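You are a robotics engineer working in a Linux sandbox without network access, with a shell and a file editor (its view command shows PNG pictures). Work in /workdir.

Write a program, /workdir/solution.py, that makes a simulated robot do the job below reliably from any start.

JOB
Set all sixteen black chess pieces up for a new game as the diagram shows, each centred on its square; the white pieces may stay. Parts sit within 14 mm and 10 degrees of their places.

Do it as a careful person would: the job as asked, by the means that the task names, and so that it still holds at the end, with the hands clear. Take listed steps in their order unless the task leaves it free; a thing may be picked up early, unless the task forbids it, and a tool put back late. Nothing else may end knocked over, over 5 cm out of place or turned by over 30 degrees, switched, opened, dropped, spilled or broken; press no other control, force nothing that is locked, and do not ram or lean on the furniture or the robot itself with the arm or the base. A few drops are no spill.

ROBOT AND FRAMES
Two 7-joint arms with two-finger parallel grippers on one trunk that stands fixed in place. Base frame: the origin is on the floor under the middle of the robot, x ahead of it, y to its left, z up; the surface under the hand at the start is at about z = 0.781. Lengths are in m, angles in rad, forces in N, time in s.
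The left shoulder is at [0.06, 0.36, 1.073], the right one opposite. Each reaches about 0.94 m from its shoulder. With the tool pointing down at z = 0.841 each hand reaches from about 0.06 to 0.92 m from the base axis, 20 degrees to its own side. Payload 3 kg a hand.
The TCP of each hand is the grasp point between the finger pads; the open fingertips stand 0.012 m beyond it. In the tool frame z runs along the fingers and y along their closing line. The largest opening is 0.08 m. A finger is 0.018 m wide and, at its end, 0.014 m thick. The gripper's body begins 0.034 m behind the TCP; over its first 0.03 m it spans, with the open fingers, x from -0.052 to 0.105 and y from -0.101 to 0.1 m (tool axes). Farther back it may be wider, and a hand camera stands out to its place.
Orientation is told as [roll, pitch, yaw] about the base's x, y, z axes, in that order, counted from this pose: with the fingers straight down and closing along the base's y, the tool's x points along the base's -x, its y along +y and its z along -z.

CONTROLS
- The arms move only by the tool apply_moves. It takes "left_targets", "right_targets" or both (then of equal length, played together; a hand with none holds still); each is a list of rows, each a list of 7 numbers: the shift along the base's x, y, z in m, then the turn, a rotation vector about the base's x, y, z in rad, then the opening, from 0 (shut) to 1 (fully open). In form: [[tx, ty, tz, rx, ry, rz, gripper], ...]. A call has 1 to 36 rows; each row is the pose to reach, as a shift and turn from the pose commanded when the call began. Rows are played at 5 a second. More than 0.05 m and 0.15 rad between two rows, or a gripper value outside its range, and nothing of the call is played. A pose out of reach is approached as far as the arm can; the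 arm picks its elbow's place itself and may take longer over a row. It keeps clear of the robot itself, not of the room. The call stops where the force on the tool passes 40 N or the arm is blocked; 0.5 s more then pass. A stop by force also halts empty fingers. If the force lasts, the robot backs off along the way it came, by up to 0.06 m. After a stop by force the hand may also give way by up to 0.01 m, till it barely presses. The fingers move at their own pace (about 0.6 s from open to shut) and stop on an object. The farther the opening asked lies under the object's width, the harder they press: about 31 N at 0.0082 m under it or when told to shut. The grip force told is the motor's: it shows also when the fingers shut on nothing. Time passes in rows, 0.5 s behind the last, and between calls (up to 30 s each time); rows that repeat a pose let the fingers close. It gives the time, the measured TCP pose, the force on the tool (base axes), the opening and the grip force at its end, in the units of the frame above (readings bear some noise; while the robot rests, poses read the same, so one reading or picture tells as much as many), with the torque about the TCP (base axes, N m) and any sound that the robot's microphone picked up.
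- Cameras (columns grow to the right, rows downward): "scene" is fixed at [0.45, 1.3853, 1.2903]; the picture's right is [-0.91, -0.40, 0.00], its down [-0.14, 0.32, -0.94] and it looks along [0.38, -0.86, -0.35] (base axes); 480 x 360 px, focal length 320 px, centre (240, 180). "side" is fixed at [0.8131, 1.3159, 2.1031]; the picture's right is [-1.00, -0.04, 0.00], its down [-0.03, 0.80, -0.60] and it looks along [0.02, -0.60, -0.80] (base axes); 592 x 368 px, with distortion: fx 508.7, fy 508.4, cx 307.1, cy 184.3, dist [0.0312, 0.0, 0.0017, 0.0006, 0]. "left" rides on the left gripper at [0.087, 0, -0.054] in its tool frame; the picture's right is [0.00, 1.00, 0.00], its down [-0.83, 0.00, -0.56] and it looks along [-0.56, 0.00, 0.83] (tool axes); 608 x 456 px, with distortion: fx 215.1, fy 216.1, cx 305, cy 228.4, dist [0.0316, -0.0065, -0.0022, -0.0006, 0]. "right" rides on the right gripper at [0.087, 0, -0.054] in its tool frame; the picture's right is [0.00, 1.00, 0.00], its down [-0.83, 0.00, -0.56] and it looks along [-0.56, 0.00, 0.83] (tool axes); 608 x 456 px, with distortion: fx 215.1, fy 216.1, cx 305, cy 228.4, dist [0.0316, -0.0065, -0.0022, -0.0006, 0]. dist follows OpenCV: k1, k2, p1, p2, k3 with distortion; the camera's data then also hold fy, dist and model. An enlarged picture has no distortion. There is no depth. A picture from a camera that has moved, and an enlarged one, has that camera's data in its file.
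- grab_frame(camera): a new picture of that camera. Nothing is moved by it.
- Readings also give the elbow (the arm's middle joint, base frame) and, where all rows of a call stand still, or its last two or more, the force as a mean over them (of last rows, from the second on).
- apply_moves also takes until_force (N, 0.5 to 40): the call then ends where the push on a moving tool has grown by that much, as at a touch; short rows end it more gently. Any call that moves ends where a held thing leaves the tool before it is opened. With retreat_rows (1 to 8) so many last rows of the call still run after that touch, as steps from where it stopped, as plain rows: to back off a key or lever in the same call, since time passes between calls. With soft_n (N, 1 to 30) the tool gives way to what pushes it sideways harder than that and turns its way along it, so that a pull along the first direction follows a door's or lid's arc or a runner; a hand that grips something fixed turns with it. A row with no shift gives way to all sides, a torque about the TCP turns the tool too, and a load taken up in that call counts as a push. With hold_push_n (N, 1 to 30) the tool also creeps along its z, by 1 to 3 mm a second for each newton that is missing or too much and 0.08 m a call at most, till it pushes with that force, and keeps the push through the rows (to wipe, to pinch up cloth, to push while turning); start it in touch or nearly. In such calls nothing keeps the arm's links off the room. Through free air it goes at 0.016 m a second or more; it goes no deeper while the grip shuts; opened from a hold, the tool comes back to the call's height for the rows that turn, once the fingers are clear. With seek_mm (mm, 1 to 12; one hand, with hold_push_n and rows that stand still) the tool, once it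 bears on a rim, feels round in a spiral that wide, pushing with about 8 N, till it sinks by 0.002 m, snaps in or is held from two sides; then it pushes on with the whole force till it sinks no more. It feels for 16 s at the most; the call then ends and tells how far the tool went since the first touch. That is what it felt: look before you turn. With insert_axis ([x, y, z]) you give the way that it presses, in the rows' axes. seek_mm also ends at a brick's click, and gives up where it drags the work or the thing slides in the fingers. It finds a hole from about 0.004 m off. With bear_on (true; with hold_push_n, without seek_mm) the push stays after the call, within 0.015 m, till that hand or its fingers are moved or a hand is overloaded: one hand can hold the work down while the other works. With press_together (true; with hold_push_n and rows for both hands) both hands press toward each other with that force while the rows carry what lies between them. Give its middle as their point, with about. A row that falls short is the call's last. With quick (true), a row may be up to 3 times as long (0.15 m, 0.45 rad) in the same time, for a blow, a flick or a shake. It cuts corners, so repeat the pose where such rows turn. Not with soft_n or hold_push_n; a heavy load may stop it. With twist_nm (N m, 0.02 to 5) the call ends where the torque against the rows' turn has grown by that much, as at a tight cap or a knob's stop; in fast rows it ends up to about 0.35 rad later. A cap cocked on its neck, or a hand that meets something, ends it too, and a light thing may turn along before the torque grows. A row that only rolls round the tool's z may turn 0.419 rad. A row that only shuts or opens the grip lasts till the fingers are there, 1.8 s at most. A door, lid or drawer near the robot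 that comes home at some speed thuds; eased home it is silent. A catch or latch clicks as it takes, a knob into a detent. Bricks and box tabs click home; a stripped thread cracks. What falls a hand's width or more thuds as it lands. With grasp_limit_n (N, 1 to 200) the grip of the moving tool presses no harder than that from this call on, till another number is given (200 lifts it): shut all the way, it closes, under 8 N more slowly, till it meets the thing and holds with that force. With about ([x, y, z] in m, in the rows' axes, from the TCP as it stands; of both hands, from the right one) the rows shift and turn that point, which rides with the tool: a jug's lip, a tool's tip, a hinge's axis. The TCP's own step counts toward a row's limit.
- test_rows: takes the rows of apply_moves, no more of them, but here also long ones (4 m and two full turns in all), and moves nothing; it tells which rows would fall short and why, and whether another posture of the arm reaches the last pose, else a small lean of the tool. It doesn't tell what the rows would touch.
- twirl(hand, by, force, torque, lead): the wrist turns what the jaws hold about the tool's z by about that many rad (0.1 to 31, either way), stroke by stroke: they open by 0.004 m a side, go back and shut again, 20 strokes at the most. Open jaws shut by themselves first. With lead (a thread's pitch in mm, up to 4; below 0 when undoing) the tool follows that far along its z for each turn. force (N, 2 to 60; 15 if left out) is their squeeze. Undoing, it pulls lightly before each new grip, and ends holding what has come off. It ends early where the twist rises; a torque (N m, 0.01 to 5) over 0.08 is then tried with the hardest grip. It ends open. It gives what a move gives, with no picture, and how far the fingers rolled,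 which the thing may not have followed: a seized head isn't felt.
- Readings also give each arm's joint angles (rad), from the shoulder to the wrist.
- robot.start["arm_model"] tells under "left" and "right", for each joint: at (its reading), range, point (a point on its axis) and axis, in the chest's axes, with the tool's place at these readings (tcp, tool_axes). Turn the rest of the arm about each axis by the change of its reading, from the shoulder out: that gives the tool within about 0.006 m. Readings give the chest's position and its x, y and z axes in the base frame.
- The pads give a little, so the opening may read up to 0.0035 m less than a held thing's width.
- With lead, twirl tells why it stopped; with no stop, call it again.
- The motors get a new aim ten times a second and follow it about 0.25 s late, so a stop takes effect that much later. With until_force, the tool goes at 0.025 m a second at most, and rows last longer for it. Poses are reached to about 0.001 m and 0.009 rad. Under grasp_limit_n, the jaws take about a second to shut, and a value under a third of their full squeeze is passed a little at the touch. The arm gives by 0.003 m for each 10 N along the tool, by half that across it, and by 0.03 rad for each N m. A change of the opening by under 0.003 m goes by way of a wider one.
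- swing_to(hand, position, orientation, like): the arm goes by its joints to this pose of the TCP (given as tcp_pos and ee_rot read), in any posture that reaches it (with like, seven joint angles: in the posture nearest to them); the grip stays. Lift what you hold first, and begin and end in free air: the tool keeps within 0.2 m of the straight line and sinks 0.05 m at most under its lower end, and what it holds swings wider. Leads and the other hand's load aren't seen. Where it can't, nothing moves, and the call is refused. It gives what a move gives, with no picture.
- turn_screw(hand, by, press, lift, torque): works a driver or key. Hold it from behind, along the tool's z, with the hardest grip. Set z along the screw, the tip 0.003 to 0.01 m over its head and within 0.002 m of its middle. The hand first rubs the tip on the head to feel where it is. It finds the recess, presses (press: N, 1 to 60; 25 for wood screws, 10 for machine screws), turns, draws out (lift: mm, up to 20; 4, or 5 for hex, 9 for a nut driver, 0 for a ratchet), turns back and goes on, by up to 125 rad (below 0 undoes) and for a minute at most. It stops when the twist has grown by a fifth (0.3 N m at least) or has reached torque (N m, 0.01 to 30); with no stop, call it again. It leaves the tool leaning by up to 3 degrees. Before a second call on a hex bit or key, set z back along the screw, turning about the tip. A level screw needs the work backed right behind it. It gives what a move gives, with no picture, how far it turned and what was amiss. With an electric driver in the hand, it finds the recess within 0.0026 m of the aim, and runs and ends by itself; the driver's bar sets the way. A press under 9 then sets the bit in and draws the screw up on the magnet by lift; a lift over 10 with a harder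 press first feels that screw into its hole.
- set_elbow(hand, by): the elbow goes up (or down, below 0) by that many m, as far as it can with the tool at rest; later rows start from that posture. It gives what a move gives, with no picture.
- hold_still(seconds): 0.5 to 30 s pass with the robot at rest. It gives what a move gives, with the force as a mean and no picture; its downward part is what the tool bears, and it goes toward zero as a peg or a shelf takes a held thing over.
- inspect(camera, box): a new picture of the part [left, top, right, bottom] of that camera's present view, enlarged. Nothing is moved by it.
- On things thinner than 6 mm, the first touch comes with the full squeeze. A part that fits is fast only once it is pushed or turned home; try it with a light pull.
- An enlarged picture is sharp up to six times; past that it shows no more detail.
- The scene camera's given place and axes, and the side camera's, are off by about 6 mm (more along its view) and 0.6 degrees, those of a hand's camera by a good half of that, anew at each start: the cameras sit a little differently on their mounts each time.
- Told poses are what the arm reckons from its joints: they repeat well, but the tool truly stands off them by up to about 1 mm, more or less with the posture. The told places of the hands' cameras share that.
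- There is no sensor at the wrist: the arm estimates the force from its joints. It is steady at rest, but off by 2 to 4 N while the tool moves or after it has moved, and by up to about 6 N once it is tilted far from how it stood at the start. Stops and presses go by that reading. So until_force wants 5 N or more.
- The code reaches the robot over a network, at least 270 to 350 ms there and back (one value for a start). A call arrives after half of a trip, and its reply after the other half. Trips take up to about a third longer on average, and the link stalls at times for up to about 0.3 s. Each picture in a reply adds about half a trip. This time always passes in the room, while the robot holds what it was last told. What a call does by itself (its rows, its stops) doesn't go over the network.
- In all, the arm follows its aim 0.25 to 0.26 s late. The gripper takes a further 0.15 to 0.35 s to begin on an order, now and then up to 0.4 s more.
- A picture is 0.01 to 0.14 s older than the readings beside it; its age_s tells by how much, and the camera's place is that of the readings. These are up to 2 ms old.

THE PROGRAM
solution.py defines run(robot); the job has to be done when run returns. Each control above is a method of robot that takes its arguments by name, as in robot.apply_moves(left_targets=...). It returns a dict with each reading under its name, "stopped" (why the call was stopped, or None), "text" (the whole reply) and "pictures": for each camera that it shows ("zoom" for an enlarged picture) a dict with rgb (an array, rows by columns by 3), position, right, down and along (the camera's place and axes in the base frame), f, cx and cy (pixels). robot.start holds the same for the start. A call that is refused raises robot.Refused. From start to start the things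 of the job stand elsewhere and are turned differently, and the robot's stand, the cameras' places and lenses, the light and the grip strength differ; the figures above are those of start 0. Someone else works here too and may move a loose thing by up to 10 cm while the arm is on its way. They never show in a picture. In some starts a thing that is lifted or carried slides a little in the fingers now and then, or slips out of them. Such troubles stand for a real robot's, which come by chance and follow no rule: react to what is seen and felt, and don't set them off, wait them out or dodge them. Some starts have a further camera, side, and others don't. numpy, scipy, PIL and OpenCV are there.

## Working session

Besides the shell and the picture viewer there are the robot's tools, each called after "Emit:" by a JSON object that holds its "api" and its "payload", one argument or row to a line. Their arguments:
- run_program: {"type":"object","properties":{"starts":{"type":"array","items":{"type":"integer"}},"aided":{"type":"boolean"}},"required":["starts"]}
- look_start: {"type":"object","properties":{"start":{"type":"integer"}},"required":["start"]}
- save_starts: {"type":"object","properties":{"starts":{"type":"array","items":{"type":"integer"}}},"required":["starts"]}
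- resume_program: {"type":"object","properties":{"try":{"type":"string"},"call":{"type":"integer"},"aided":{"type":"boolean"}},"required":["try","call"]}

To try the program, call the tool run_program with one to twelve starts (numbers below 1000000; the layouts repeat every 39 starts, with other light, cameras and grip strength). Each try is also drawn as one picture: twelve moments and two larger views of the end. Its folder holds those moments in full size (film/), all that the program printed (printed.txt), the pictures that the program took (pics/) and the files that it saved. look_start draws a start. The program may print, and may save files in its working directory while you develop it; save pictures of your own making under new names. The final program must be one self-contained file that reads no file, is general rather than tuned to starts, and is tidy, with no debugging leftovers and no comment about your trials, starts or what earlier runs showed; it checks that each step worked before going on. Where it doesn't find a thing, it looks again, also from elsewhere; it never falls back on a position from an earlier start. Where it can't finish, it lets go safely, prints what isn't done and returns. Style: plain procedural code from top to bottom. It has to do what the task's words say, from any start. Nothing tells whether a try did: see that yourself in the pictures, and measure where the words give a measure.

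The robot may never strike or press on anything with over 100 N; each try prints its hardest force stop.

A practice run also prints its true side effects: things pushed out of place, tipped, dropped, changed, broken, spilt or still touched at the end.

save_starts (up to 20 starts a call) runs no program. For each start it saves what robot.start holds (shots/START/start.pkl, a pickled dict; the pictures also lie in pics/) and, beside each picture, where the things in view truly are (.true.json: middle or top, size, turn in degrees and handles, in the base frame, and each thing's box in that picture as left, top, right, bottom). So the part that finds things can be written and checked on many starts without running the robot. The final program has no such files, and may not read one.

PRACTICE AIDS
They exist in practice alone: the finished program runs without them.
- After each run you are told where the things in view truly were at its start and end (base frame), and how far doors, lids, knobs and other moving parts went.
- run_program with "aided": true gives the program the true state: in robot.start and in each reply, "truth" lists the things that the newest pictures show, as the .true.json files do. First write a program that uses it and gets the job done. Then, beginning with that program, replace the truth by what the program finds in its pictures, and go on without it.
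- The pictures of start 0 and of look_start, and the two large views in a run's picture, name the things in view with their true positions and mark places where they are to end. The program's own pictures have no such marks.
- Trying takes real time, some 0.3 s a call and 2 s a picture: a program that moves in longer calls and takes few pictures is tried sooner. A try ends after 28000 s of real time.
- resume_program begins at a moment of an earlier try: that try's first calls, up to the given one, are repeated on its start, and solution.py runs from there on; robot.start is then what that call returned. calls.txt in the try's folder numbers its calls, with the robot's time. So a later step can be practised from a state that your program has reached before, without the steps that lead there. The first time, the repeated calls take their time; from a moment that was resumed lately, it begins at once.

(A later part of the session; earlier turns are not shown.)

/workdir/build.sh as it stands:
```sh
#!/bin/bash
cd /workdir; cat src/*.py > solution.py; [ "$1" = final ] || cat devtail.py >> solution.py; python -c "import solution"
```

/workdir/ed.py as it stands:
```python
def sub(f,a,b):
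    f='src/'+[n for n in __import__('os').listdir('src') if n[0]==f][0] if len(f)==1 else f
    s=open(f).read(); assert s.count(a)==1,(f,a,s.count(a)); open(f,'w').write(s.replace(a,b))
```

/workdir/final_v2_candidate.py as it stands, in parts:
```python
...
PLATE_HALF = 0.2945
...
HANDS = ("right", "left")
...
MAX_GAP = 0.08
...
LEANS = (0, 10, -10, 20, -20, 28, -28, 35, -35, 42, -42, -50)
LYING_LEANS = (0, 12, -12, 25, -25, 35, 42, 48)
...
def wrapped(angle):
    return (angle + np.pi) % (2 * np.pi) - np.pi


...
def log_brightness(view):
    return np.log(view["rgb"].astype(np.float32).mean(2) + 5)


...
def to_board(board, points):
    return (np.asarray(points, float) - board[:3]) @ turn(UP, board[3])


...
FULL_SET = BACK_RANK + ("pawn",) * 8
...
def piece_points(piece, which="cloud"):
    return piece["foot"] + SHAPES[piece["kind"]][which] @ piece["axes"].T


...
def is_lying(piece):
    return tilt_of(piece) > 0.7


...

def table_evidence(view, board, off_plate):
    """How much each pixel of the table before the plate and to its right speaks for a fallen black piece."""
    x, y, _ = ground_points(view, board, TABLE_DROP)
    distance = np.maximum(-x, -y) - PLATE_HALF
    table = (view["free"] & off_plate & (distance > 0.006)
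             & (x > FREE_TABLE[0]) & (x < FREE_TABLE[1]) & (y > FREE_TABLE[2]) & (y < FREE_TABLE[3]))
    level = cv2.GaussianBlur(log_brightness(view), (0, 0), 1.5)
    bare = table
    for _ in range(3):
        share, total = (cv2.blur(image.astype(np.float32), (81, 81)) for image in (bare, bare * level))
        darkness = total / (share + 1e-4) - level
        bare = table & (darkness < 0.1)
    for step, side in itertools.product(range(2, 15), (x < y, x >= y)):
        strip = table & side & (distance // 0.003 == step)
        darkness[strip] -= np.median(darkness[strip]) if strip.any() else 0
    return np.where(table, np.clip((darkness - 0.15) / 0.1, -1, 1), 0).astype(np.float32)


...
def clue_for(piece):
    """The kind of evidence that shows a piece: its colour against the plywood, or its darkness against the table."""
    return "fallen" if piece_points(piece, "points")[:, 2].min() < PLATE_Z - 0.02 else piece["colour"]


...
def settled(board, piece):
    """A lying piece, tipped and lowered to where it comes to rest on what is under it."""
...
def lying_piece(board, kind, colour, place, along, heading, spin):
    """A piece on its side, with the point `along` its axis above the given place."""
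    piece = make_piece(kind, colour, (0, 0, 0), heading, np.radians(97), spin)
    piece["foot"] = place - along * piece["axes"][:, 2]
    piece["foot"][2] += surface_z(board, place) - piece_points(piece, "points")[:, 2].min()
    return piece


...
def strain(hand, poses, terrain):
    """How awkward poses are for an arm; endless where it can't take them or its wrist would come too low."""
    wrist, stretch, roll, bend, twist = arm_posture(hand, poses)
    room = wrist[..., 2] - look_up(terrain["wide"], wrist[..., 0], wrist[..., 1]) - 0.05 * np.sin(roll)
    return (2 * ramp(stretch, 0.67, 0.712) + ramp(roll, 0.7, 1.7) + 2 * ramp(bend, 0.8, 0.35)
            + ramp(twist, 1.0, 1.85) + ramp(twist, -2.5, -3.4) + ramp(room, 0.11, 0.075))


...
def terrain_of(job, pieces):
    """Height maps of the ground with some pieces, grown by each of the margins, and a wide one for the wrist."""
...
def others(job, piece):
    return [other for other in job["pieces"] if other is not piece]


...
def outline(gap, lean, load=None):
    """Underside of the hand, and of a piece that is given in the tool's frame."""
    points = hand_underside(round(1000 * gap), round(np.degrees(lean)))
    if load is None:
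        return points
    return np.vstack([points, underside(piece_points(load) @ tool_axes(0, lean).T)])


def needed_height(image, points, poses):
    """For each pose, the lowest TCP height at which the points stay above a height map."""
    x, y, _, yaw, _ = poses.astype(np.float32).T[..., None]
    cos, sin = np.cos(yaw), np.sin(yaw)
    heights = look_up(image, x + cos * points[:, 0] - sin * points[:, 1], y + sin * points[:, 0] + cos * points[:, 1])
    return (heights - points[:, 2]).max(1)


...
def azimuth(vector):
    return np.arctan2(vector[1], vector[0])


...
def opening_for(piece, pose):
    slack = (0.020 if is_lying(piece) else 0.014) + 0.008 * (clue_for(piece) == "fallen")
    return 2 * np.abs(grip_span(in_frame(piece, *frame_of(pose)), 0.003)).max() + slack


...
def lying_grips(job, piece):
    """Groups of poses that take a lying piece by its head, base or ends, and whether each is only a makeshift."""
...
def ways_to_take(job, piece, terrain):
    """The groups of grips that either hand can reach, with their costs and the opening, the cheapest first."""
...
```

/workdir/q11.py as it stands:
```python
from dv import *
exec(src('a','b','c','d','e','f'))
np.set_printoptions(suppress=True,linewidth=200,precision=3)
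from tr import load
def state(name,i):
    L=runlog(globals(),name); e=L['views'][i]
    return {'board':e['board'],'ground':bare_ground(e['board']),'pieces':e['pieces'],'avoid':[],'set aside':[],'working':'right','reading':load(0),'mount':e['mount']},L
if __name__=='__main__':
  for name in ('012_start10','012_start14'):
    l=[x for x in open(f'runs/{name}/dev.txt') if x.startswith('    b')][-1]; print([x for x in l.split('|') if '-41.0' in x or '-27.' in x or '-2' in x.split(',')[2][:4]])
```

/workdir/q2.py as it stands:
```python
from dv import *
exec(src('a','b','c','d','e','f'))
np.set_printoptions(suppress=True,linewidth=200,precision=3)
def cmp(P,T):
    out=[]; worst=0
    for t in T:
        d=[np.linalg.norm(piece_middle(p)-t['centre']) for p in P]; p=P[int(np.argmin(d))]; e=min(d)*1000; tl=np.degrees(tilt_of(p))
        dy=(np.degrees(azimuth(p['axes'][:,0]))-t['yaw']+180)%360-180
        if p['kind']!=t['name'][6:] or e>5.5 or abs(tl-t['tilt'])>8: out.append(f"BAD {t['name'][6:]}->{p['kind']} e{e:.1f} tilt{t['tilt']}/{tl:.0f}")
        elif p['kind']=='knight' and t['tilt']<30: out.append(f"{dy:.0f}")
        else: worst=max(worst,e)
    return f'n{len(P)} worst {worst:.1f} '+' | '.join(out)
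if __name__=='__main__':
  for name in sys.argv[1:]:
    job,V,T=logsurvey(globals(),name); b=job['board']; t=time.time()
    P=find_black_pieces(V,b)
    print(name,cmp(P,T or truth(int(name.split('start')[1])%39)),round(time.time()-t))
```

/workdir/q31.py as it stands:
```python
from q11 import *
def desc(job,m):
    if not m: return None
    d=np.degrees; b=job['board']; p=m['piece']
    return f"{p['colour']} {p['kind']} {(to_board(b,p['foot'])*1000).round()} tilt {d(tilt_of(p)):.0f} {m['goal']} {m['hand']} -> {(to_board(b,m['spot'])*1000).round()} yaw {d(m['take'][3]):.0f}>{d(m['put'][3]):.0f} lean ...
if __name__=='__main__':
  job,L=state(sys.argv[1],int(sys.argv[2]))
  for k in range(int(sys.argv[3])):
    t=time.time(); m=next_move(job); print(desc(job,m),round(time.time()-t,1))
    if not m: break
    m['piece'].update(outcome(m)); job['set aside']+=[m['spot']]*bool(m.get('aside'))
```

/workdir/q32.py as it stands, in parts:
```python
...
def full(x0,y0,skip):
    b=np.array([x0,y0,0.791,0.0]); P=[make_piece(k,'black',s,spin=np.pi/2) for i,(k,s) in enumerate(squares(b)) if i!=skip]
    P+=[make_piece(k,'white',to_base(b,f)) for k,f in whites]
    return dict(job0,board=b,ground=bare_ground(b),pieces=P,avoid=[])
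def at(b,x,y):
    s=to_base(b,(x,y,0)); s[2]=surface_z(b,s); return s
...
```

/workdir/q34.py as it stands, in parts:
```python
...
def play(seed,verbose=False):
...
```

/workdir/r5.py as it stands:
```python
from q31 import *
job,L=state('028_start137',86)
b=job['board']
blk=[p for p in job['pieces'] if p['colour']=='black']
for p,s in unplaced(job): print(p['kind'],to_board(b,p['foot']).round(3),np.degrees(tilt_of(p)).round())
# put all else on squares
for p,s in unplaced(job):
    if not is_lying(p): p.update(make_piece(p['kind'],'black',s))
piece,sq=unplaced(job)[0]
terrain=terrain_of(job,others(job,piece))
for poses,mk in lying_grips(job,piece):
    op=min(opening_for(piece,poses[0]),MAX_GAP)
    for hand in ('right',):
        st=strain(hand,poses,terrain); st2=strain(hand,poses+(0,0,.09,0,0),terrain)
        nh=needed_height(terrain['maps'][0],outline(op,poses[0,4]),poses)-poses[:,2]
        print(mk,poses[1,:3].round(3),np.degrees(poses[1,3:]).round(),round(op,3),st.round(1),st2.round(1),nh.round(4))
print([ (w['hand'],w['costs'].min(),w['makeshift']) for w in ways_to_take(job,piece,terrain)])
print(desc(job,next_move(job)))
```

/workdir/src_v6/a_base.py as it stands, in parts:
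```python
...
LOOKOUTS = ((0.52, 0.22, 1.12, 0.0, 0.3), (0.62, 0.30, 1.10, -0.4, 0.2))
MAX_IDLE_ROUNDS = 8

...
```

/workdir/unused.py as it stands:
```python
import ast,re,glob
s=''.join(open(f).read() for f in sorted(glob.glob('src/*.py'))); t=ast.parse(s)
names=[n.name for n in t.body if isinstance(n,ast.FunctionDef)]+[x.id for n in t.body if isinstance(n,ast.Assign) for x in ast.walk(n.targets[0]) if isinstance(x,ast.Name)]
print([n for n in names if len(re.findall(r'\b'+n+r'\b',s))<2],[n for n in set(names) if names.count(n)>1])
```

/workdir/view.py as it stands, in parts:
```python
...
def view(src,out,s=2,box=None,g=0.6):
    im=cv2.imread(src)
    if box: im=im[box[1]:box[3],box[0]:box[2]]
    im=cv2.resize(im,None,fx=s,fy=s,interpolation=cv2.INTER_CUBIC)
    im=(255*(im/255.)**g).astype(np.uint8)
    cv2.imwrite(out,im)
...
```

```bash
cd /workdir; cp -r src src_v7; python - <<'E'
from ed import sub
sub('d','''    level = cv2.GaussianBlur(log_brightness(view), (0, 0), 1.5)
    bare = table
''','''    if not table.any():
        return np.zeros(table.shape, np.float32)
    level = cv2.GaussianBlur(log_brightness(view), (0, 0), 1.5)
    bare = table
''')
sub('d','''    return np.where(table, np.clip((darkness - 0.15) / 0.1, -1, 1), 0).astype(np.float32)
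''','''    evidence = (np.clip((darkness - 0.15) / 0.1, -1, 1) + crispness(view, table)) / 2
    return np.where(table, evidence, 0).astype(np.float32)
''')
sub('d','''def table_evidence(''','''def crispness(view, table):
    """+1 within crisp outlines, which a piece has and its shadow lacks; -1 where it is as smooth as the table."""
    level = np.sqrt(view["rgb"].astype(np.float32).mean(2))
    detail = np.abs(cv2.GaussianBlur(level, (0, 0), 1.0) - cv2.GaussianBlur(level, (0, 0), 2.5))
    detail = cv2.GaussianBlur(detail, (0, 0), 1.5)
    crisp = np.clip(2 * detail / (np.median(detail[table]) + 1e-6) - 4, -1, 1)
    return cv2.erode(cv2.dilate(crisp, np.ones((11, 11))), np.ones((17, 17)))


def table_evidence(''')
E
python r10.py old; cat r4.py
```

```text
old
  012_start12 n1 d [-1.  2. -0.] az 80 pur 0.85 | close d [-4.  4. -0.] az 84 pur 0.96
  012_start14 n2 d [-347.  366.   12.] az 0 pur 0.98 d [-1.  1. -0.] az 5 pur 0.98
  012_start15 n1 d [-4. -0.  0.] az 180 pur 0.88 | close d [0. 1. 0.] az 180 pur 0.92
  028_start137 n1 d [-1. -2. -0.] az 166 pur 0.99
  028_start146 n1 d [-0. -1.  0.] az 32 pur 0.97 | close d [ 0. -1.  0.] az 29 pur 0.98
  028_start146 n1 d [-0.  1.  0.] az 23 pur 0.98 | close d [-1. -0.  0.] az 19 pur 0.98
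from q34 import *
import q34
def case(seed):
    r=np.random.default_rng(seed); x0=.85 if r.random()<.05 else .8; y0=r.uniform(-.1,.1); skip=int(r.integers(16))
    job=full(x0,y0,skip); job['set aside']=[]; b=job['board']; kind=FULL_SET[skip]; home=to_board(b,squares(b)[skip][1])[:2]
    while True:
        xy=home+r.uniform(-.07,.07,2); p=settled(b,lying_piece(b,kind,'black',at(b,*xy),.02,r.uniform(-3.14,3.14),r.choice([-1,1,1,-1,0])*np.pi/2))
        pts=piece_points(p)
        if not -.2<xy[0]<-.11 or abs(xy[1])>.21: continue
        if all(cKDTree(piece_points(o)).query(pts)[0].min()>.001 for o in job['pieces'] if miss(o,p['foot'])<.13): break
    job['pieces'].append(p); return job,p
q34.case=case
if __name__=='__main__':
    if len(sys.argv)==2: play(int(sys.argv[1]),True)
    else:
        for s in range(int(sys.argv[1]),int(sys.argv[2])): play(s)
```

```bash
cd /workdir; cat q34.py; cat > r11.py <<'E'
from q34 import *
import q34
def case(seed):
    r=np.random.default_rng(seed); x0=.85 if r.random()<.05 else .8; y0=r.uniform(-.1,.1); skip=int(r.integers(16))
    job=full(x0,y0,skip); job['set aside']=[]; b=job['board']; kind=FULL_SET[skip]
    front=r.random()<.6
    xy=np.array([-.4,r.uniform(-.28,.28)]) if front else np.array([r.uniform(-.28,.08),-.4])
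    p=settled(b,lying_piece(b,kind,'black',at(b,*xy),.02,r.uniform(-3.14,3.14),r.choice([-1,1])*np.pi/2))
    k=0 if front else 1
    p['foot'][k]+=-PLATE_HALF-to_board(b,piece_points(p))[:,k].max()-r.choice([0.001,0.005,0.012,0.03])
    job['pieces'].append(p); return job,p
q34.case=case
if __name__=='__main__':
    if len(sys.argv)==2: play(int(sys.argv[1]),True)
    else:
        for s in range(int(sys.argv[1]),int(sys.argv[2])): play(s)
E
timeout 550 python r11.py 0 25 > o1.txt 2>&1 & timeout 550 python r11.py 25 50 > o2.txt 2>&1; wait; cat o1.txt o2.txt
```

```text
from q32 import *
def case(seed):
    r=np.random.default_rng(seed); x0=.85 if r.random()<.05 else .8; y0=r.uniform(-.1,.1); skip=int(r.integers(16))
    job=full(x0,y0,skip); job['set aside']=[]; b=job['board']; kind=FULL_SET[skip]
    while True:
        xy=r.uniform((-.28,-.28),(.06,.28)); p=settled(b,lying_piece(b,kind,'black',at(b,*xy),.02,r.uniform(-3.14,3.14),r.choice([-1,1,1,-1,0])*np.pi/2))
        pts=piece_points(p); 
        if abs(to_board(b,p['foot'])[:2]).max()>.285: continue
        if all(cKDTree(piece_points(o)).query(pts)[0].min()>.002 for o in job['pieces'] if miss(o,p['foot'])<.13): break
    job['pieces'].append(p); return job,p
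def play(seed,verbose=False):
    job,p=case(seed); d=f"{seed} y0 {job['board'][1]:.2f} {p['kind']} {(to_board(job['board'],p['foot'])*1000).round()} az {np.degrees(azimuth(p['axes'][:,2])):.0f} tilt {np.degrees(tilt_of(p)):.0f}"; s=''; t=time.time()
    for k in range(25):
        m=next_move(job)
        if verbose: print(desc(job,m))
        if not m: break
        s+='W' if m['piece']['colour']=='white' else 'c' if m.get('aside') else {'lie':'L','stand':'s','square':'q'}[m['goal']] if m['piece'] is not p else {'lie':'L','stand':'S','square':'Q'}[m['goal']]
        m['piece'].update(outcome(m)); job['set aside']+=[m['spot']]*bool(m.get('aside'))
        if m['goal']=='lie': job['avoid'].append((m['hand'],m['put']))
    print(d,s,'STUCK' if unplaced(job) else 'ok',round(time.time()-t),flush=True)
if __name__=='__main__':
    if len(sys.argv)==2: play(int(sys.argv[1]),True)
    else:
        for s in range(int(sys.argv[1]),int(sys.argv[2])): play(s)
0 y0 -0.05 king [-315.  165.  -23.] az 149 tilt 97 LS ok 8
1 y0 0.09 rook [-185. -312.  -26.] az -28 tilt 95 LSQ ok 8
2 y0 -0.04 knight [-342.   36.  -26.] az 82 tilt 99  STUCK 1
3 y0 -0.05 bishop [-367. -219.  -26.] az -24 tilt 98 LSQ ok 9
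4 y0 0.00 pawn [-340.   74.  -27.] az -44 tilt 100 LS ok 9
5 y0 0.06 rook [-352. -236.  -26.] az -42 tilt 95 LS ok 10
6 y0 -0.03 pawn [-331.  258.  -27.] az 48 tilt 100  STUCK 0
7 y0 0.08 pawn [-334. -126.  -27.] az 134 tilt 100 SQ ok 1
8 y0 0.10 bishop [  18. -317.  -26.] az -39 tilt 98 LSQ ok 2
9 y0 -0.04 knight [  -5. -357.  -26.] az 149 tilt 99 LSSQ ok 10
10 y0 -0.06 pawn [-309.   22.  -27.] az -131 tilt 100 LSQ ok 15
11 y0 -0.00 pawn [-312. -206.  -27.] az 154 tilt 100 LSQ ok 11
12 y0 0.09 knight [-339.  -64.  -26.] az -97 tilt 99 LSQ ok 11
13 y0 0.07 knight [-312. -243.  -26.] az 161 tilt 99 LSSQ ok 11
14 y0 -0.03 knight [ -68. -323.  -26.] az 17 tilt 99  STUCK 0
15 y0 0.06 queen [-337.   56.  -24.] az -127 tilt 97 S ok 1
16 y0 -0.01 pawn [-302.   71.  -27.] az -172 tilt 100 LSQ ok 9
17 y0 -0.07 rook [-371. -147.  -26.] az -41 tilt 95 LS ok 10
18 y0 0.04 pawn [-347.  255.  -27.] az 23 tilt 100  STUCK 0
19 y0 0.09 knight [-349. -125.  -26.] az 79 tilt 99 LSQ ok 9
20 y0 -0.01 pawn [-301.  -42.  -27.] az -154 tilt 100 SQ ok 7
21 y0 0.02 rook [-298.   71.  -26.] az 173 tilt 95 S ok 0
22 y0 -0.06 pawn [ -95. -312.  -27.] az 175 tilt 100  STUCK 0
23 y0 0.03 king [-313.   70.  -23.] az 127 tilt 97 SQ ok 0
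24 y0 -0.02 pawn [-346.   28.  -27.] az 25 tilt 100 LSQ ok 8
25 y0 -0.10 queen [-314. -260.  -24.] az -110 tilt 97 SQ ok 2
26 y0 -0.05 knight [  -6. -348.  -26.] az 17 tilt 99 LSQ ok 8
27 y0 -0.04 pawn [-319.  222.  -27.] az 104 tilt 100  STUCK 1
28 y0 0.08 pawn [-324. -235.  -27.] az -61 tilt 100  STUCK 0
29 y0 0.00 queen [-302. -205.  -24.] az -172 tilt 97 S ok 1
30 y0 -0.01 knight [-306.  144.  -26.] az 132 tilt 99 LSQ ok 7
31 y0 -0.09 pawn [-299.  104.  -27.] az -166 tilt 100 LSQ ok 9
32 y0 0.01 knight [-328.  101.  -26.] az 170 tilt 99 SQ ok 13
33 y0 0.01 pawn [-355.   65.  -27.] az -51 tilt 100 LSQ ok 10
34 y0 0.07 knight [-101. -353.  -26.] az 104 tilt 99 LSSQ ok 6
35 y0 -0.01 pawn [-225. -312.  -27.] az -180 tilt 100 LSQ ok 8
36 y0 -0.02 rook [-378.  101.  -26.] az 4 tilt 95 SQ ok 2
37 y0 0.03 king [-184. -340.  -23.] az -18 tilt 97 SQ ok 1
38 y0 -0.05 knight [  75. -321.  -26.] az -166 tilt 99  STUCK 0
39 y0 0.01 pawn [-337.   25.  -27.] az 105 tilt 100 LSQ ok 11
40 y0 0.04 rook [-313.   97.  -26.] az 152 tilt 95 S ok 1
41 y0 0.05 pawn [  14. -332.  -27.] az -54 tilt 100 LSQ ok 6
42 y0 -0.01 knight [-227. -325.  -26.] az 171 tilt 99  STUCK 0
43 y0 -0.09 pawn [ -66. -327.  -27.] az -99 tilt 100 SQ ok 2
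44 y0 -0.05 pawn [-209. -331.  -27.] az 129 tilt 100  STUCK 0
45 y0 0.01 pawn [ -93. -349.  -27.] az 101 tilt 100 LSQ ok 7
46 y0 -0.08 pawn [  73. -335.  -27.] az -149 tilt 100 SQ ok 7
47 y0 0.05 knight [-353.  279.  -26.] az -64 tilt 99  STUCK 0
48 y0 0.02 pawn [ -32. -341.  -27.] az 131 tilt 100 LSQ ok 9
49 y0 0.02 rook [ -24. -313.  -26.] az -175 tilt 95 LS ok 5
```

```bash
cd /workdir; python - <<'E'
from ed import sub
sub('f','''    styles = [(head, 0.0, 0, LYING_LEANS), (0.004, 0.0075, 0, LEANS[:7]),
              (head, 0.0, 35, LEANS[:9]), (head, 0.0, -35, LEANS[:9]), (middle, -0.005, 90, LEANS[:9])]
''','''    styles = [(head, 0.0, 0, LYING_LEANS), (0.004, 0.0075, 0, LEANS[:7]),
              (head, 0.0, 35, LEANS[:9]), (head, 0.0, -35, LEANS[:9]), (middle, -0.005, 90, LEANS[:9])]
    if clue_for(piece) == "fallen":
        styles += [(middle, -0.005, skew, LEANS[:5]) for skew in (60, 75, 105, 120)]
''')
E
for s in 2 6 14 18 22 27; do python r11.py $s $((s+1)); done > o1.txt 2>&1 & for s in 28 38 42 44 47; do python r11.py $s $((s+1)); done > o2.txt 2>&1; wait; cat o1.txt o2.txt; python r5.py | tail -22
```

```text
2 y0 -0.04 knight [-342.   36.  -26.] az 82 tilt 99  STUCK 1
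6 y0 -0.03 pawn [-331.  258.  -27.] az 48 tilt 100  STUCK 1
14 y0 -0.03 knight [ -68. -323.  -26.] az 17 tilt 99  STUCK 1
18 y0 0.04 pawn [-347.  255.  -27.] az 23 tilt 100  STUCK 1
22 y0 -0.06 pawn [ -95. -312.  -27.] az 175 tilt 100  STUCK 1
27 y0 -0.04 pawn [-319.  222.  -27.] az 104 tilt 100  STUCK 1
28 y0 0.08 pawn [-324. -235.  -27.] az -61 tilt 100 LSQ ok 9
38 y0 -0.05 knight [  75. -321.  -26.] az -166 tilt 99  STUCK 1
42 y0 -0.01 knight [-227. -325.  -26.] az 171 tilt 99  STUCK 1
44 y0 -0.05 pawn [-209. -331.  -27.] az 129 tilt 100  STUCK 1
47 y0 0.05 knight [-353.  279.  -26.] az -64 tilt 99  STUCK 1
pawn [ 0.024 -0.317 -0.027] 100.0
True [ 0.803 -0.412  0.764] [271.  -0.] 0.074 [0.3 inf inf] [0.3 inf inf] [-0.002 -0.002 -0.002]
True [ 0.803 -0.412  0.764] [451.   0.] 0.074 [ 0. inf inf] [ 0. inf inf] [-0.002 -0.002 -0.002]
True [ 0.803 -0.412  0.765] [271. -10.] 0.074 [0.1 inf inf] [0.2 inf inf] [-0.002 -0.002 -0.002]
True [ 0.803 -0.412  0.765] [451.  10.] 0.074 [ 0. inf inf] [ 0. inf inf] [-0.002 -0.002 -0.002]
True [ 0.803 -0.412  0.768] [271.  10.] 0.074 [0.6 inf inf] [0.6 inf inf] [-0.002 -0.002 -0.002]
True [ 0.803 -0.412  0.765] [451. -10.] 0.074 [ 0. inf inf] [ 0. inf inf] [-0.002 -0.002 -0.002]
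True [ 0.803 -0.412  0.766] [271. -20.] 0.074 [0.1 inf inf] [0.1 inf inf] [-0.002 -0.002 -0.002]
True [ 0.803 -0.412  0.766] [451.  20.] 0.074 [ 0. inf inf] [ 0. inf inf] [-0.002 -0.002 -0.002]
True [ 0.803 -0.412  0.772] [451. -20.] 0.074 [ 0. inf inf] [ 0. inf inf] [-0.002 -0.002 -0.002]
[('right', np.float64(5.237010569310319), True), ('right', np.float64(5.321626519251072), True), ('right', np.float64(5.321626519251072), True), ('right', np.float64(5.575474369073328), True), ('right', np.float64(5.6219342609578815), True), ('right', np.float64(5.6238677033849065), True), ('right', np.float64(5.729249088935552), True), ('right', np.float64(5.9019507154631885), True), ('right', np.float64(6.529571687368165), True)]
black pawn [  24. -317.  -27.] tilt 100 lie right -> [-255.  135.  -10.] yaw 91>150 lean -20>-20 cost 22.2
```

```bash
cd /workdir; cat > r12.py <<'E'
from r11 import *
for s in map(int,sys.argv[1:]):
    job,p=case(s); b=job['board']; terrain=terrain_of(job,others(job,p))
    G=lying_grips(job,p); W=ways_to_take(job,p,terrain)
    k=0 if to_board(b,p['foot'])[0]<-.29 else 1
    print(s,p['kind'],'gap',(-PLATE_HALF-to_board(b,piece_points(p))[:,k].max()).round(3),'grips',len(G),'ways',len(W),'y0',b[1].round(2))
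    az=azimuth(p['axes'][:,2])
    for poses,mk in G[:60:max(1,len(G)//6)]:
        op=min(opening_for(p,poses[0]),MAX_GAP)
        nh=needed_height(terrain['maps'][0],outline(op,poses[0,4]),poses)-poses[:,2]
        print('    ',mk,np.degrees(wrapped(poses[1,3]-az)).round(),np.degrees(poses[1,4]).round(),round(op,3),nh[0].round(4),[ (strain(h,poses,terrain)+strain(h,poses+(0,0,.09,0,0),terrain)).min().round(1) for h in HANDS])
E
python r12.py 2 6 14 18 22 27 38 42 44 47
```

```text
2 knight gap 0.03 grips 0 ways 0 y0 -0.04
6 pawn gap 0.005 grips 0 ways 0 y0 -0.03
14 knight gap 0.001 grips 0 ways 0 y0 -0.03
18 pawn gap 0.012 grips 0 ways 0 y0 0.04
22 pawn gap 0.005 grips 0 ways 0 y0 -0.06
27 pawn gap 0.012 grips 0 ways 0 y0 -0.04
38 knight gap 0.012 grips 0 ways 0 y0 -0.05
42 knight gap 0.012 grips 0 ways 0 y0 -0.01
44 pawn gap 0.001 grips 0 ways 0 y0 -0.05
47 knight gap 0.03 grips 0 ways 0 y0 0.05
```

```bash
cd /workdir; python - <<'E'
from ed import sub
sub('f','''    slack = (0.020 if is_lying(piece) else 0.014) + 0.008 * (clue_for(piece) == "fallen")
''','''    slack = 0.020 if is_lying(piece) or clue_for(piece) == "fallen" else 0.014
''')
E
for s in 2 6 14 18 22 27; do python r11.py $s $((s+1)); done > o1.txt 2>&1 & for s in 28 38 42 44 47; do python r11.py $s $((s+1)); done > o2.txt 2>&1; wait; cat o1.txt o2.txt; cat r2.py
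```

```text
2 y0 -0.04 knight [-342.   36.  -26.] az 82 tilt 99 LSQ ok 10
6 y0 -0.03 pawn [-331.  258.  -27.] az 48 tilt 100  STUCK 1
14 y0 -0.03 knight [ -68. -323.  -26.] az 17 tilt 99 LSSQ ok 6
18 y0 0.04 pawn [-347.  255.  -27.] az 23 tilt 100  STUCK 1
22 y0 -0.06 pawn [ -95. -312.  -27.] az 175 tilt 100  STUCK 1
27 y0 -0.04 pawn [-319.  222.  -27.] az 104 tilt 100  STUCK 1
28 y0 0.08 pawn [-324. -235.  -27.] az -61 tilt 100 LSQ ok 8
38 y0 -0.05 knight [  75. -321.  -26.] az -166 tilt 99  STUCK 1
42 y0 -0.01 knight [-227. -325.  -26.] az 171 tilt 99 LSQ ok 10
44 y0 -0.05 pawn [-209. -331.  -27.] az 129 tilt 100  STUCK 1
47 y0 0.05 knight [-353.  279.  -26.] az -64 tilt 99  STUCK 1
from q2 import *
import os
for a in sys.argv[1:]:
    name,k=a.split(':'); L=pickle.load(open(f'runs/{name}/log.pkl','rb'))
    for k in (range(len(L['surveys'])) if k=='*' else map(int,k.split(','))):
        job,V,T=logsurvey(globals(),name,k); b=job['board']; a,z=L['surveys'][k]; T={}
        for e in L['views'][a:z]:
            for x in (e['truth']['things'] if isinstance(e['truth'],dict) else e['truth'] or []): T[x['name'],tuple(np.round(x['centre'],2))]=x
        t=time.process_time(); P=find_black_pieces(V,b); t=time.process_time()-t
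        pu=sorted(round(float(purity(V,unexplained(V,[o for o in P if o is not p],'black'),p)),2) for p in P)
        print(name,k,cmp(P,list(T.values())),f'{t:.0f}s',pu[:4],flush=True)
```

```bash
cd /workdir; sed -i 's/^MAX_IDLE_ROUNDS = 8/MAX_IDLE_ROUNDS = 11/' src/a_base.py; cat resume_build.sh; ./resume_build.sh -0.1; sed -n 305,316p runs/028_start137/calls.txt | cut -c1-160; sed -n 138,143p runs/028_start146/calls.txt | cut -c1-160
```

```text
#!/bin/bash
# usage: resume_build.sh Y0
cd /workdir; ./build.sh; cat >> solution.py <<EOT
@_wrap("find_board")
def _(g, job):
    job["board"] = np.array([0.8, $1, 0.791, 0.0]); job["ground"] = bare_ground(job["board"])
    for h in HANDS:
        if hand_pose(job, h)[2] < 0.9: let_go(job, h, 0.03)
    return True
EOT
python -c "import solution"
305 732.8 s apply_moves
306 733.1 s inspect
307 736.4 s apply_moves
308 737.6 s apply_moves
309 742.0 s apply_moves
310 744.2 s apply_moves
311 745.4 s apply_moves
312 746.8 s apply_moves
313 747.0 s inspect
314 748.7 s set_elbow
315 751.1 s apply_moves
316 751.4 s inspect
138 317.5 s apply_moves
139 319.1 s apply_moves
140 320.2 s apply_moves
141 322.3 s set_elbow
142 325.8 s apply_moves
143 327.8 s apply_moves
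```

Emit:
{"api": "resume_program", "payload": {
  "try": "028_start137",
  "call": 313,
  "aided": true
}}

```text
start 137: the program ran to its end; ended at 1087 s after 123 calls; force stops 0; side effects: none; picture: runs/029_start137/film.png
truly, at the start (base frame, m): black rook middle [0.777, -0.04, 0.818], turned 64.0 degrees; black knight middle [0.788, 0.088, 0.82], turned -155.0 degrees; black bishop middle [0.832, -0.062, 0.824], turned 10.0 degrees; black queen middle [0.851, -0.124, 0.829], turned 18.0 degrees; black king middle [0.52, 0.062, 0.793], turned 97.0 degrees; black bishop middle [0.636, -0.19, 0.824], turned 128.0 degrees; black knight middle [0.714, -0.231, 0.82], turned -21.0 degrees; black rook middle [0.609, -0.135, 0.818], turned -118.0 degrees; black pawn middle [0.725, 0.098, 0.813], turned -100.0 degrees; black pawn middle [0.735, 0.036, 0.813], turned -72.0 degrees; black pawn middle [0.712, -0.026, 0.813], turned -77.0 degrees; black pawn middle [0.728, -0.071, 0.813], turned -88.0 degrees; black pawn middle [0.793, -0.123, 0.813], turned -159.0 degrees; black pawn middle [0.762, -0.362, 0.791], turned -147.0 degrees; black pawn middle [0.786, -0.26, 0.813], turned 63.0 degrees; black pawn middle [0.719, -0.312, 0.813], turned -36.0 degrees
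truly, at the end (base frame, m): black rook middle [0.612, 0.089, 0.818], turned 49.0 degrees; black knight middle [0.612, 0.038, 0.82], turned 89.0 degrees; black bishop middle [0.612, -0.019, 0.824], turned -62.0 degrees; black queen middle [0.613, -0.072, 0.829], turned 108.0 degrees; black king middle [0.612, -0.126, 0.834], turned 12.0 degrees; black bishop middle [0.613, -0.181, 0.824], turned 127.0 degrees; black knight middle [0.611, -0.232, 0.82], turned 92.0 degrees; black rook middle [0.611, -0.291, 0.818], turned -111.0 degrees; black pawn middle [0.665, 0.089, 0.813], turned -98.0 degrees; black pawn middle [0.665, 0.036, 0.813], turned -57.0 degrees; black pawn middle [0.665, -0.019, 0.813], turned -77.0 degrees; black pawn middle [0.664, -0.073, 0.813], turned -88.0 degrees; black pawn middle [0.666, -0.127, 0.813], turned -159.0 degrees; black pawn middle [0.666, -0.291, 0.813], turned 166.0 degrees; black pawn middle [0.666, -0.181, 0.813], turned 61.0 degrees; black pawn middle [0.664, -0.238, 0.814], turned -35.0 degrees
All sixteen black pieces stand on their squares.
surveys 3 moves 5 failed 1 sounds 0 stops 0 elbow 1.1052 swings 0
```

```bash
cd /workdir; cut -c1-190 runs/029_start137/dev.txt | grep -v "^    [bq]"; ./resume_build.sh 0.0
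```

```text
[828s #38] SURVEY None views 0.. board [ 0.8   -0.101  0.791  0.001] cpu 63 black 16 todo 1
[828s #38] MOVE bpawn [22.8, -317.4, -27.5] tilt 100 az 164 lie right -> [-255.3, 135.0] yaw 89>150 lean -20>-20 cost 22.2
    confirm v16 True shift [-2.1  0.2] purity 0.95 stray 74 bpawn [20.6, -317.2, -27.5] tilt 100 az 165  TRUE black pawn d [-2.8 -1.2 -0.3] yaw 71.0 tilt 99
    pick True err [ 0.3 -0.3  1.2] [-0.3  0.2] gap 42.6 exp 44.0 F [0.1, 0.9, 1.4] q [-0.23  1.07  0.33  1.23 -0.78  1.01 -1.17]
    letgo at [-250.0, 139.5, 13.8] [149.8 -20. ] gap 42.6 F [-0.6, -1.3, 2.4] q [ 0.18  0.74  0.59  1.88 -1.11  0.81 -1.12]
    confirm v17 True shift [-8.6  6.9] purity 0.89 stray 20 bpawn [-244.1, 161.1, 3.5] tilt 100 az -123  TRUE black pawn d [-0.8  1.1 -0.3] yaw 129.0 tilt 99
[884s #49] MOVE bpawn [-244.1, 161.1, 3.5] tilt 100 az -123 lie right -> [-81.0, -255.2] yaw 22>65 lean 0>0 cost 18.4
    confirm v18 False shift [ 0.8 -1.4] purity 0.87 stray 727 bpawn [-243.3, 159.7, 3.5] tilt 100 az -125  TRUE black pawn d [-0.5  0.2 -0.3] yaw 129.0 tilt 99
[897s #52]   FAILED
[928s #71] SURVEY None views 19.. board [ 0.8   -0.101  0.791 -0.   ] cpu 26 black 16 todo 1
[928s #71] MOVE bpawn [-243.5, 159.6, 3.5] tilt 100 az -125 lie left -> [-255.2, -81.0] yaw 20>10 lean 0>0 cost 20.0
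    confirm v27 True shift [-0.3  0. ] purity 0.91 stray 710 bpawn [-243.8, 159.6, 3.5] tilt 100 az -125  TRUE black pawn d [-0.9  0.1 -0.3] yaw 129.0 tilt 99
    pick True err [ 0.4 -0.1 -0.2] [ 0. -0.] gap 17.5 exp 18.8 F [-1.2, -2.0, -0.2] q [ 0.15  0.61  0.44  2.07 -0.48  0.56  1.28]
    letgo at [-259.5, -84.5, 3.3] [9.5 0.1] gap 17.5 F [-1.6, -1.8, 1.5] q [ 0.51  0.98  0.45  1.38 -0.49  0.89  1.26]
    confirm v28 True shift [ 6.7 -8.5] purity 0.93 stray 34 bpawn [-228.7, -70.0, 3.5] tilt 100 az -144  TRUE black pawn d [-1.  -0.5 -0.3] yaw 125.0 tilt 99
[977s #80] MOVE bpawn [-228.7, -70.0, 3.5] tilt 100 az -144 stand left -> [-81.0, 135.0] yaw -144>-120 lean -48>39 cost 12.3
    confirm v29 True shift [-0.3  1.2] purity 0.95 stray 32 bpawn [-229.0, -68.7, 3.5] tilt 100 az -142  TRUE black pawn d [-0.9  0.1 -0.3] yaw 125.0 tilt 99
    pick True err [-0.1 -0.3 -0. ] [-0.  -0.1] gap 13.9 exp 14.8 F [-0.6, -4.0, 1.6] q [ 0.74  1.13  0.48  1.17 -1.31  1.41 -0.88]
    letgo at [-80.2, 137.1, 37.2] [-119.9   39.4] gap 13.9 F [-0.5, -0.1, 0.6] q [-0.28  1.33  1.02  1.18 -0.36  1.14 -1.66]
    confirm v30 True shift [0.  1.1] purity 0.97 stray 11 bpawn [-81.0, 136.1, 0.0] tilt 0  TRUE black pawn d [-0.8  0.4  0. ] yaw 166.0 tilt 0
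[1011s #92] MOVE bpawn [-81.0, 136.1, 0.0] tilt 0 square right -> [-135.0, -189.0] yaw -30>-30 lean 0>0 cost 6.2
    confirm v31 True shift [0.3 0. ] purity 0.96 stray 86 bpawn [-80.7, 136.1, 0.0] tilt 0  TRUE black pawn d [-0.5  0.4  0. ] yaw 166.0 tilt 0
    pick True err [-0.2 -0.6 -1.1] [ 0.2 -0. ] gap 13.9 exp 14.8 F [-0.3, -0.2, 0.5] q [ 0.46  1.02  0.12  1.12 -0.12  1.01  1.11]
    letgo at [-134.3, -189.6, 34.0] [-30.2  -0.1] gap 13.9 F [-1.4, -0.2, 0.8] q [ 0.    0.55  0.11  1.98 -0.1   0.61  0.71]
    confirm v32 True shift [-0.8  0. ] purity 0.91 stray 43 bpawn [-135.8, -189.0, 0.0] tilt 0  TRUE black pawn d [-1.6  1.3  0. ] yaw 166.0 tilt 0
[1068s #122] SURVEY None views 33.. board [ 0.8   -0.1    0.791 -0.   ] cpu 16 black 16 todo 0
```

Emit:
{"api": "resume_program", "payload": {
  "try": "028_start146",
  "call": 140,
  "aided": true
}}

```text
start 146: the program ran to its end; ended at 700 s after 144 calls; force stops 0; side effects: none; picture: runs/030_start146/film.png
truly, at the start (base frame, m): black rook middle [0.776, 0.083, 0.818], turned 136.0 degrees; black knight middle [0.753, 0.186, 0.82], turned -88.0 degrees; black bishop middle [0.859, 0.006, 0.824], turned -24.0 degrees; black queen middle [0.833, -0.054, 0.829], turned -78.0 degrees; black king middle [0.612, 0.118, 0.834], turned -103.0 degrees; black bishop middle [0.644, -0.107, 0.824], turned 71.0 degrees; black knight middle [0.693, -0.145, 0.82], turned 97.0 degrees; black rook middle [0.612, -0.045, 0.818], turned -118.0 degrees; black pawn middle [0.698, 0.188, 0.813], turned 78.0 degrees; black pawn middle [0.711, 0.129, 0.813], turned -82.0 degrees; black pawn middle [0.726, 0.076, 0.813], turned -81.0 degrees; black pawn middle [0.721, 0.029, 0.813], turned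 -84.0 degrees; black pawn middle [0.801, -0.005, 0.813], turned -11.0 degrees; black pawn middle [0.793, -0.189, 0.814], turned 51.0 degrees; black pawn middle [0.753, -0.135, 0.813], turned -90.0 degrees; black pawn middle [0.729, -0.211, 0.813], turned -164.0 degrees
truly, at the end (base frame, m): black rook middle [0.611, 0.188, 0.818], turned -150.0 degrees; black knight middle [0.611, 0.136, 0.82], turned 89.0 degrees; black bishop middle [0.61, 0.08, 0.824], turned -129.0 degrees; black queen middle [0.611, 0.027, 0.829], turned 12.0 degrees; black king middle [0.612, -0.029, 0.834], turned -103.0 degrees; black bishop middle [0.614, -0.083, 0.824], turned 70.0 degrees; black knight middle [0.612, -0.134, 0.82], turned 88.0 degrees; black rook middle [0.612, -0.191, 0.818], turned -118.0 degrees; black pawn middle [0.666, 0.188, 0.813], turned 98.0 degrees; black pawn middle [0.664, 0.132, 0.813], turned -83.0 degrees; black pawn middle [0.664, 0.08, 0.813], turned -80.0 degrees; black pawn middle [0.664, 0.026, 0.813], turned -83.0 degrees; black pawn middle [0.664, -0.028, 0.813], turned 124.0 degrees; black pawn middle [0.662, -0.141, 0.814], turned 80.0 degrees; black pawn middle [0.667, -0.086, 0.813], turned -86.0 degrees; black pawn middle [0.664, -0.189, 0.813], turned -164.0 degrees
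All sixteen black pieces stand on their squares.
surveys 2 moves 7 failed 0 sounds 0 stops 0 elbow 1.0949 swings 2
```

```bash
cd /workdir; ./build.sh final; python unused.py; awk 'length>120' solution.py | wc -l; grep -n "#" solution.py; grep -n "open(\|pickle\|truth" solution.py; wc -l solution.py; cp solution.py final_v2.py; rm -rf src_v7; cp -r src src_v7; md5sum solution.py
```

```text
['run'] []
0
20:# Areas in the board's frame, as the lowest and highest x, then y.
45:# Poses of the left hand (x, y, z, yaw, lean), the survey's from the board's middle; the right hand mirrors them.
249:# Each turned shape is a stack of convex parts, listed as (height, radius) in mm.
265:# The knight's body faces +x; its convex parts are listed as (x, height, half thickness) in mm.
273:# Where a piece is gripped, measured from its foot: when it stands and when it lies.
1552 solution.py
bcf636018523224b960671158f958c85  solution.py
```

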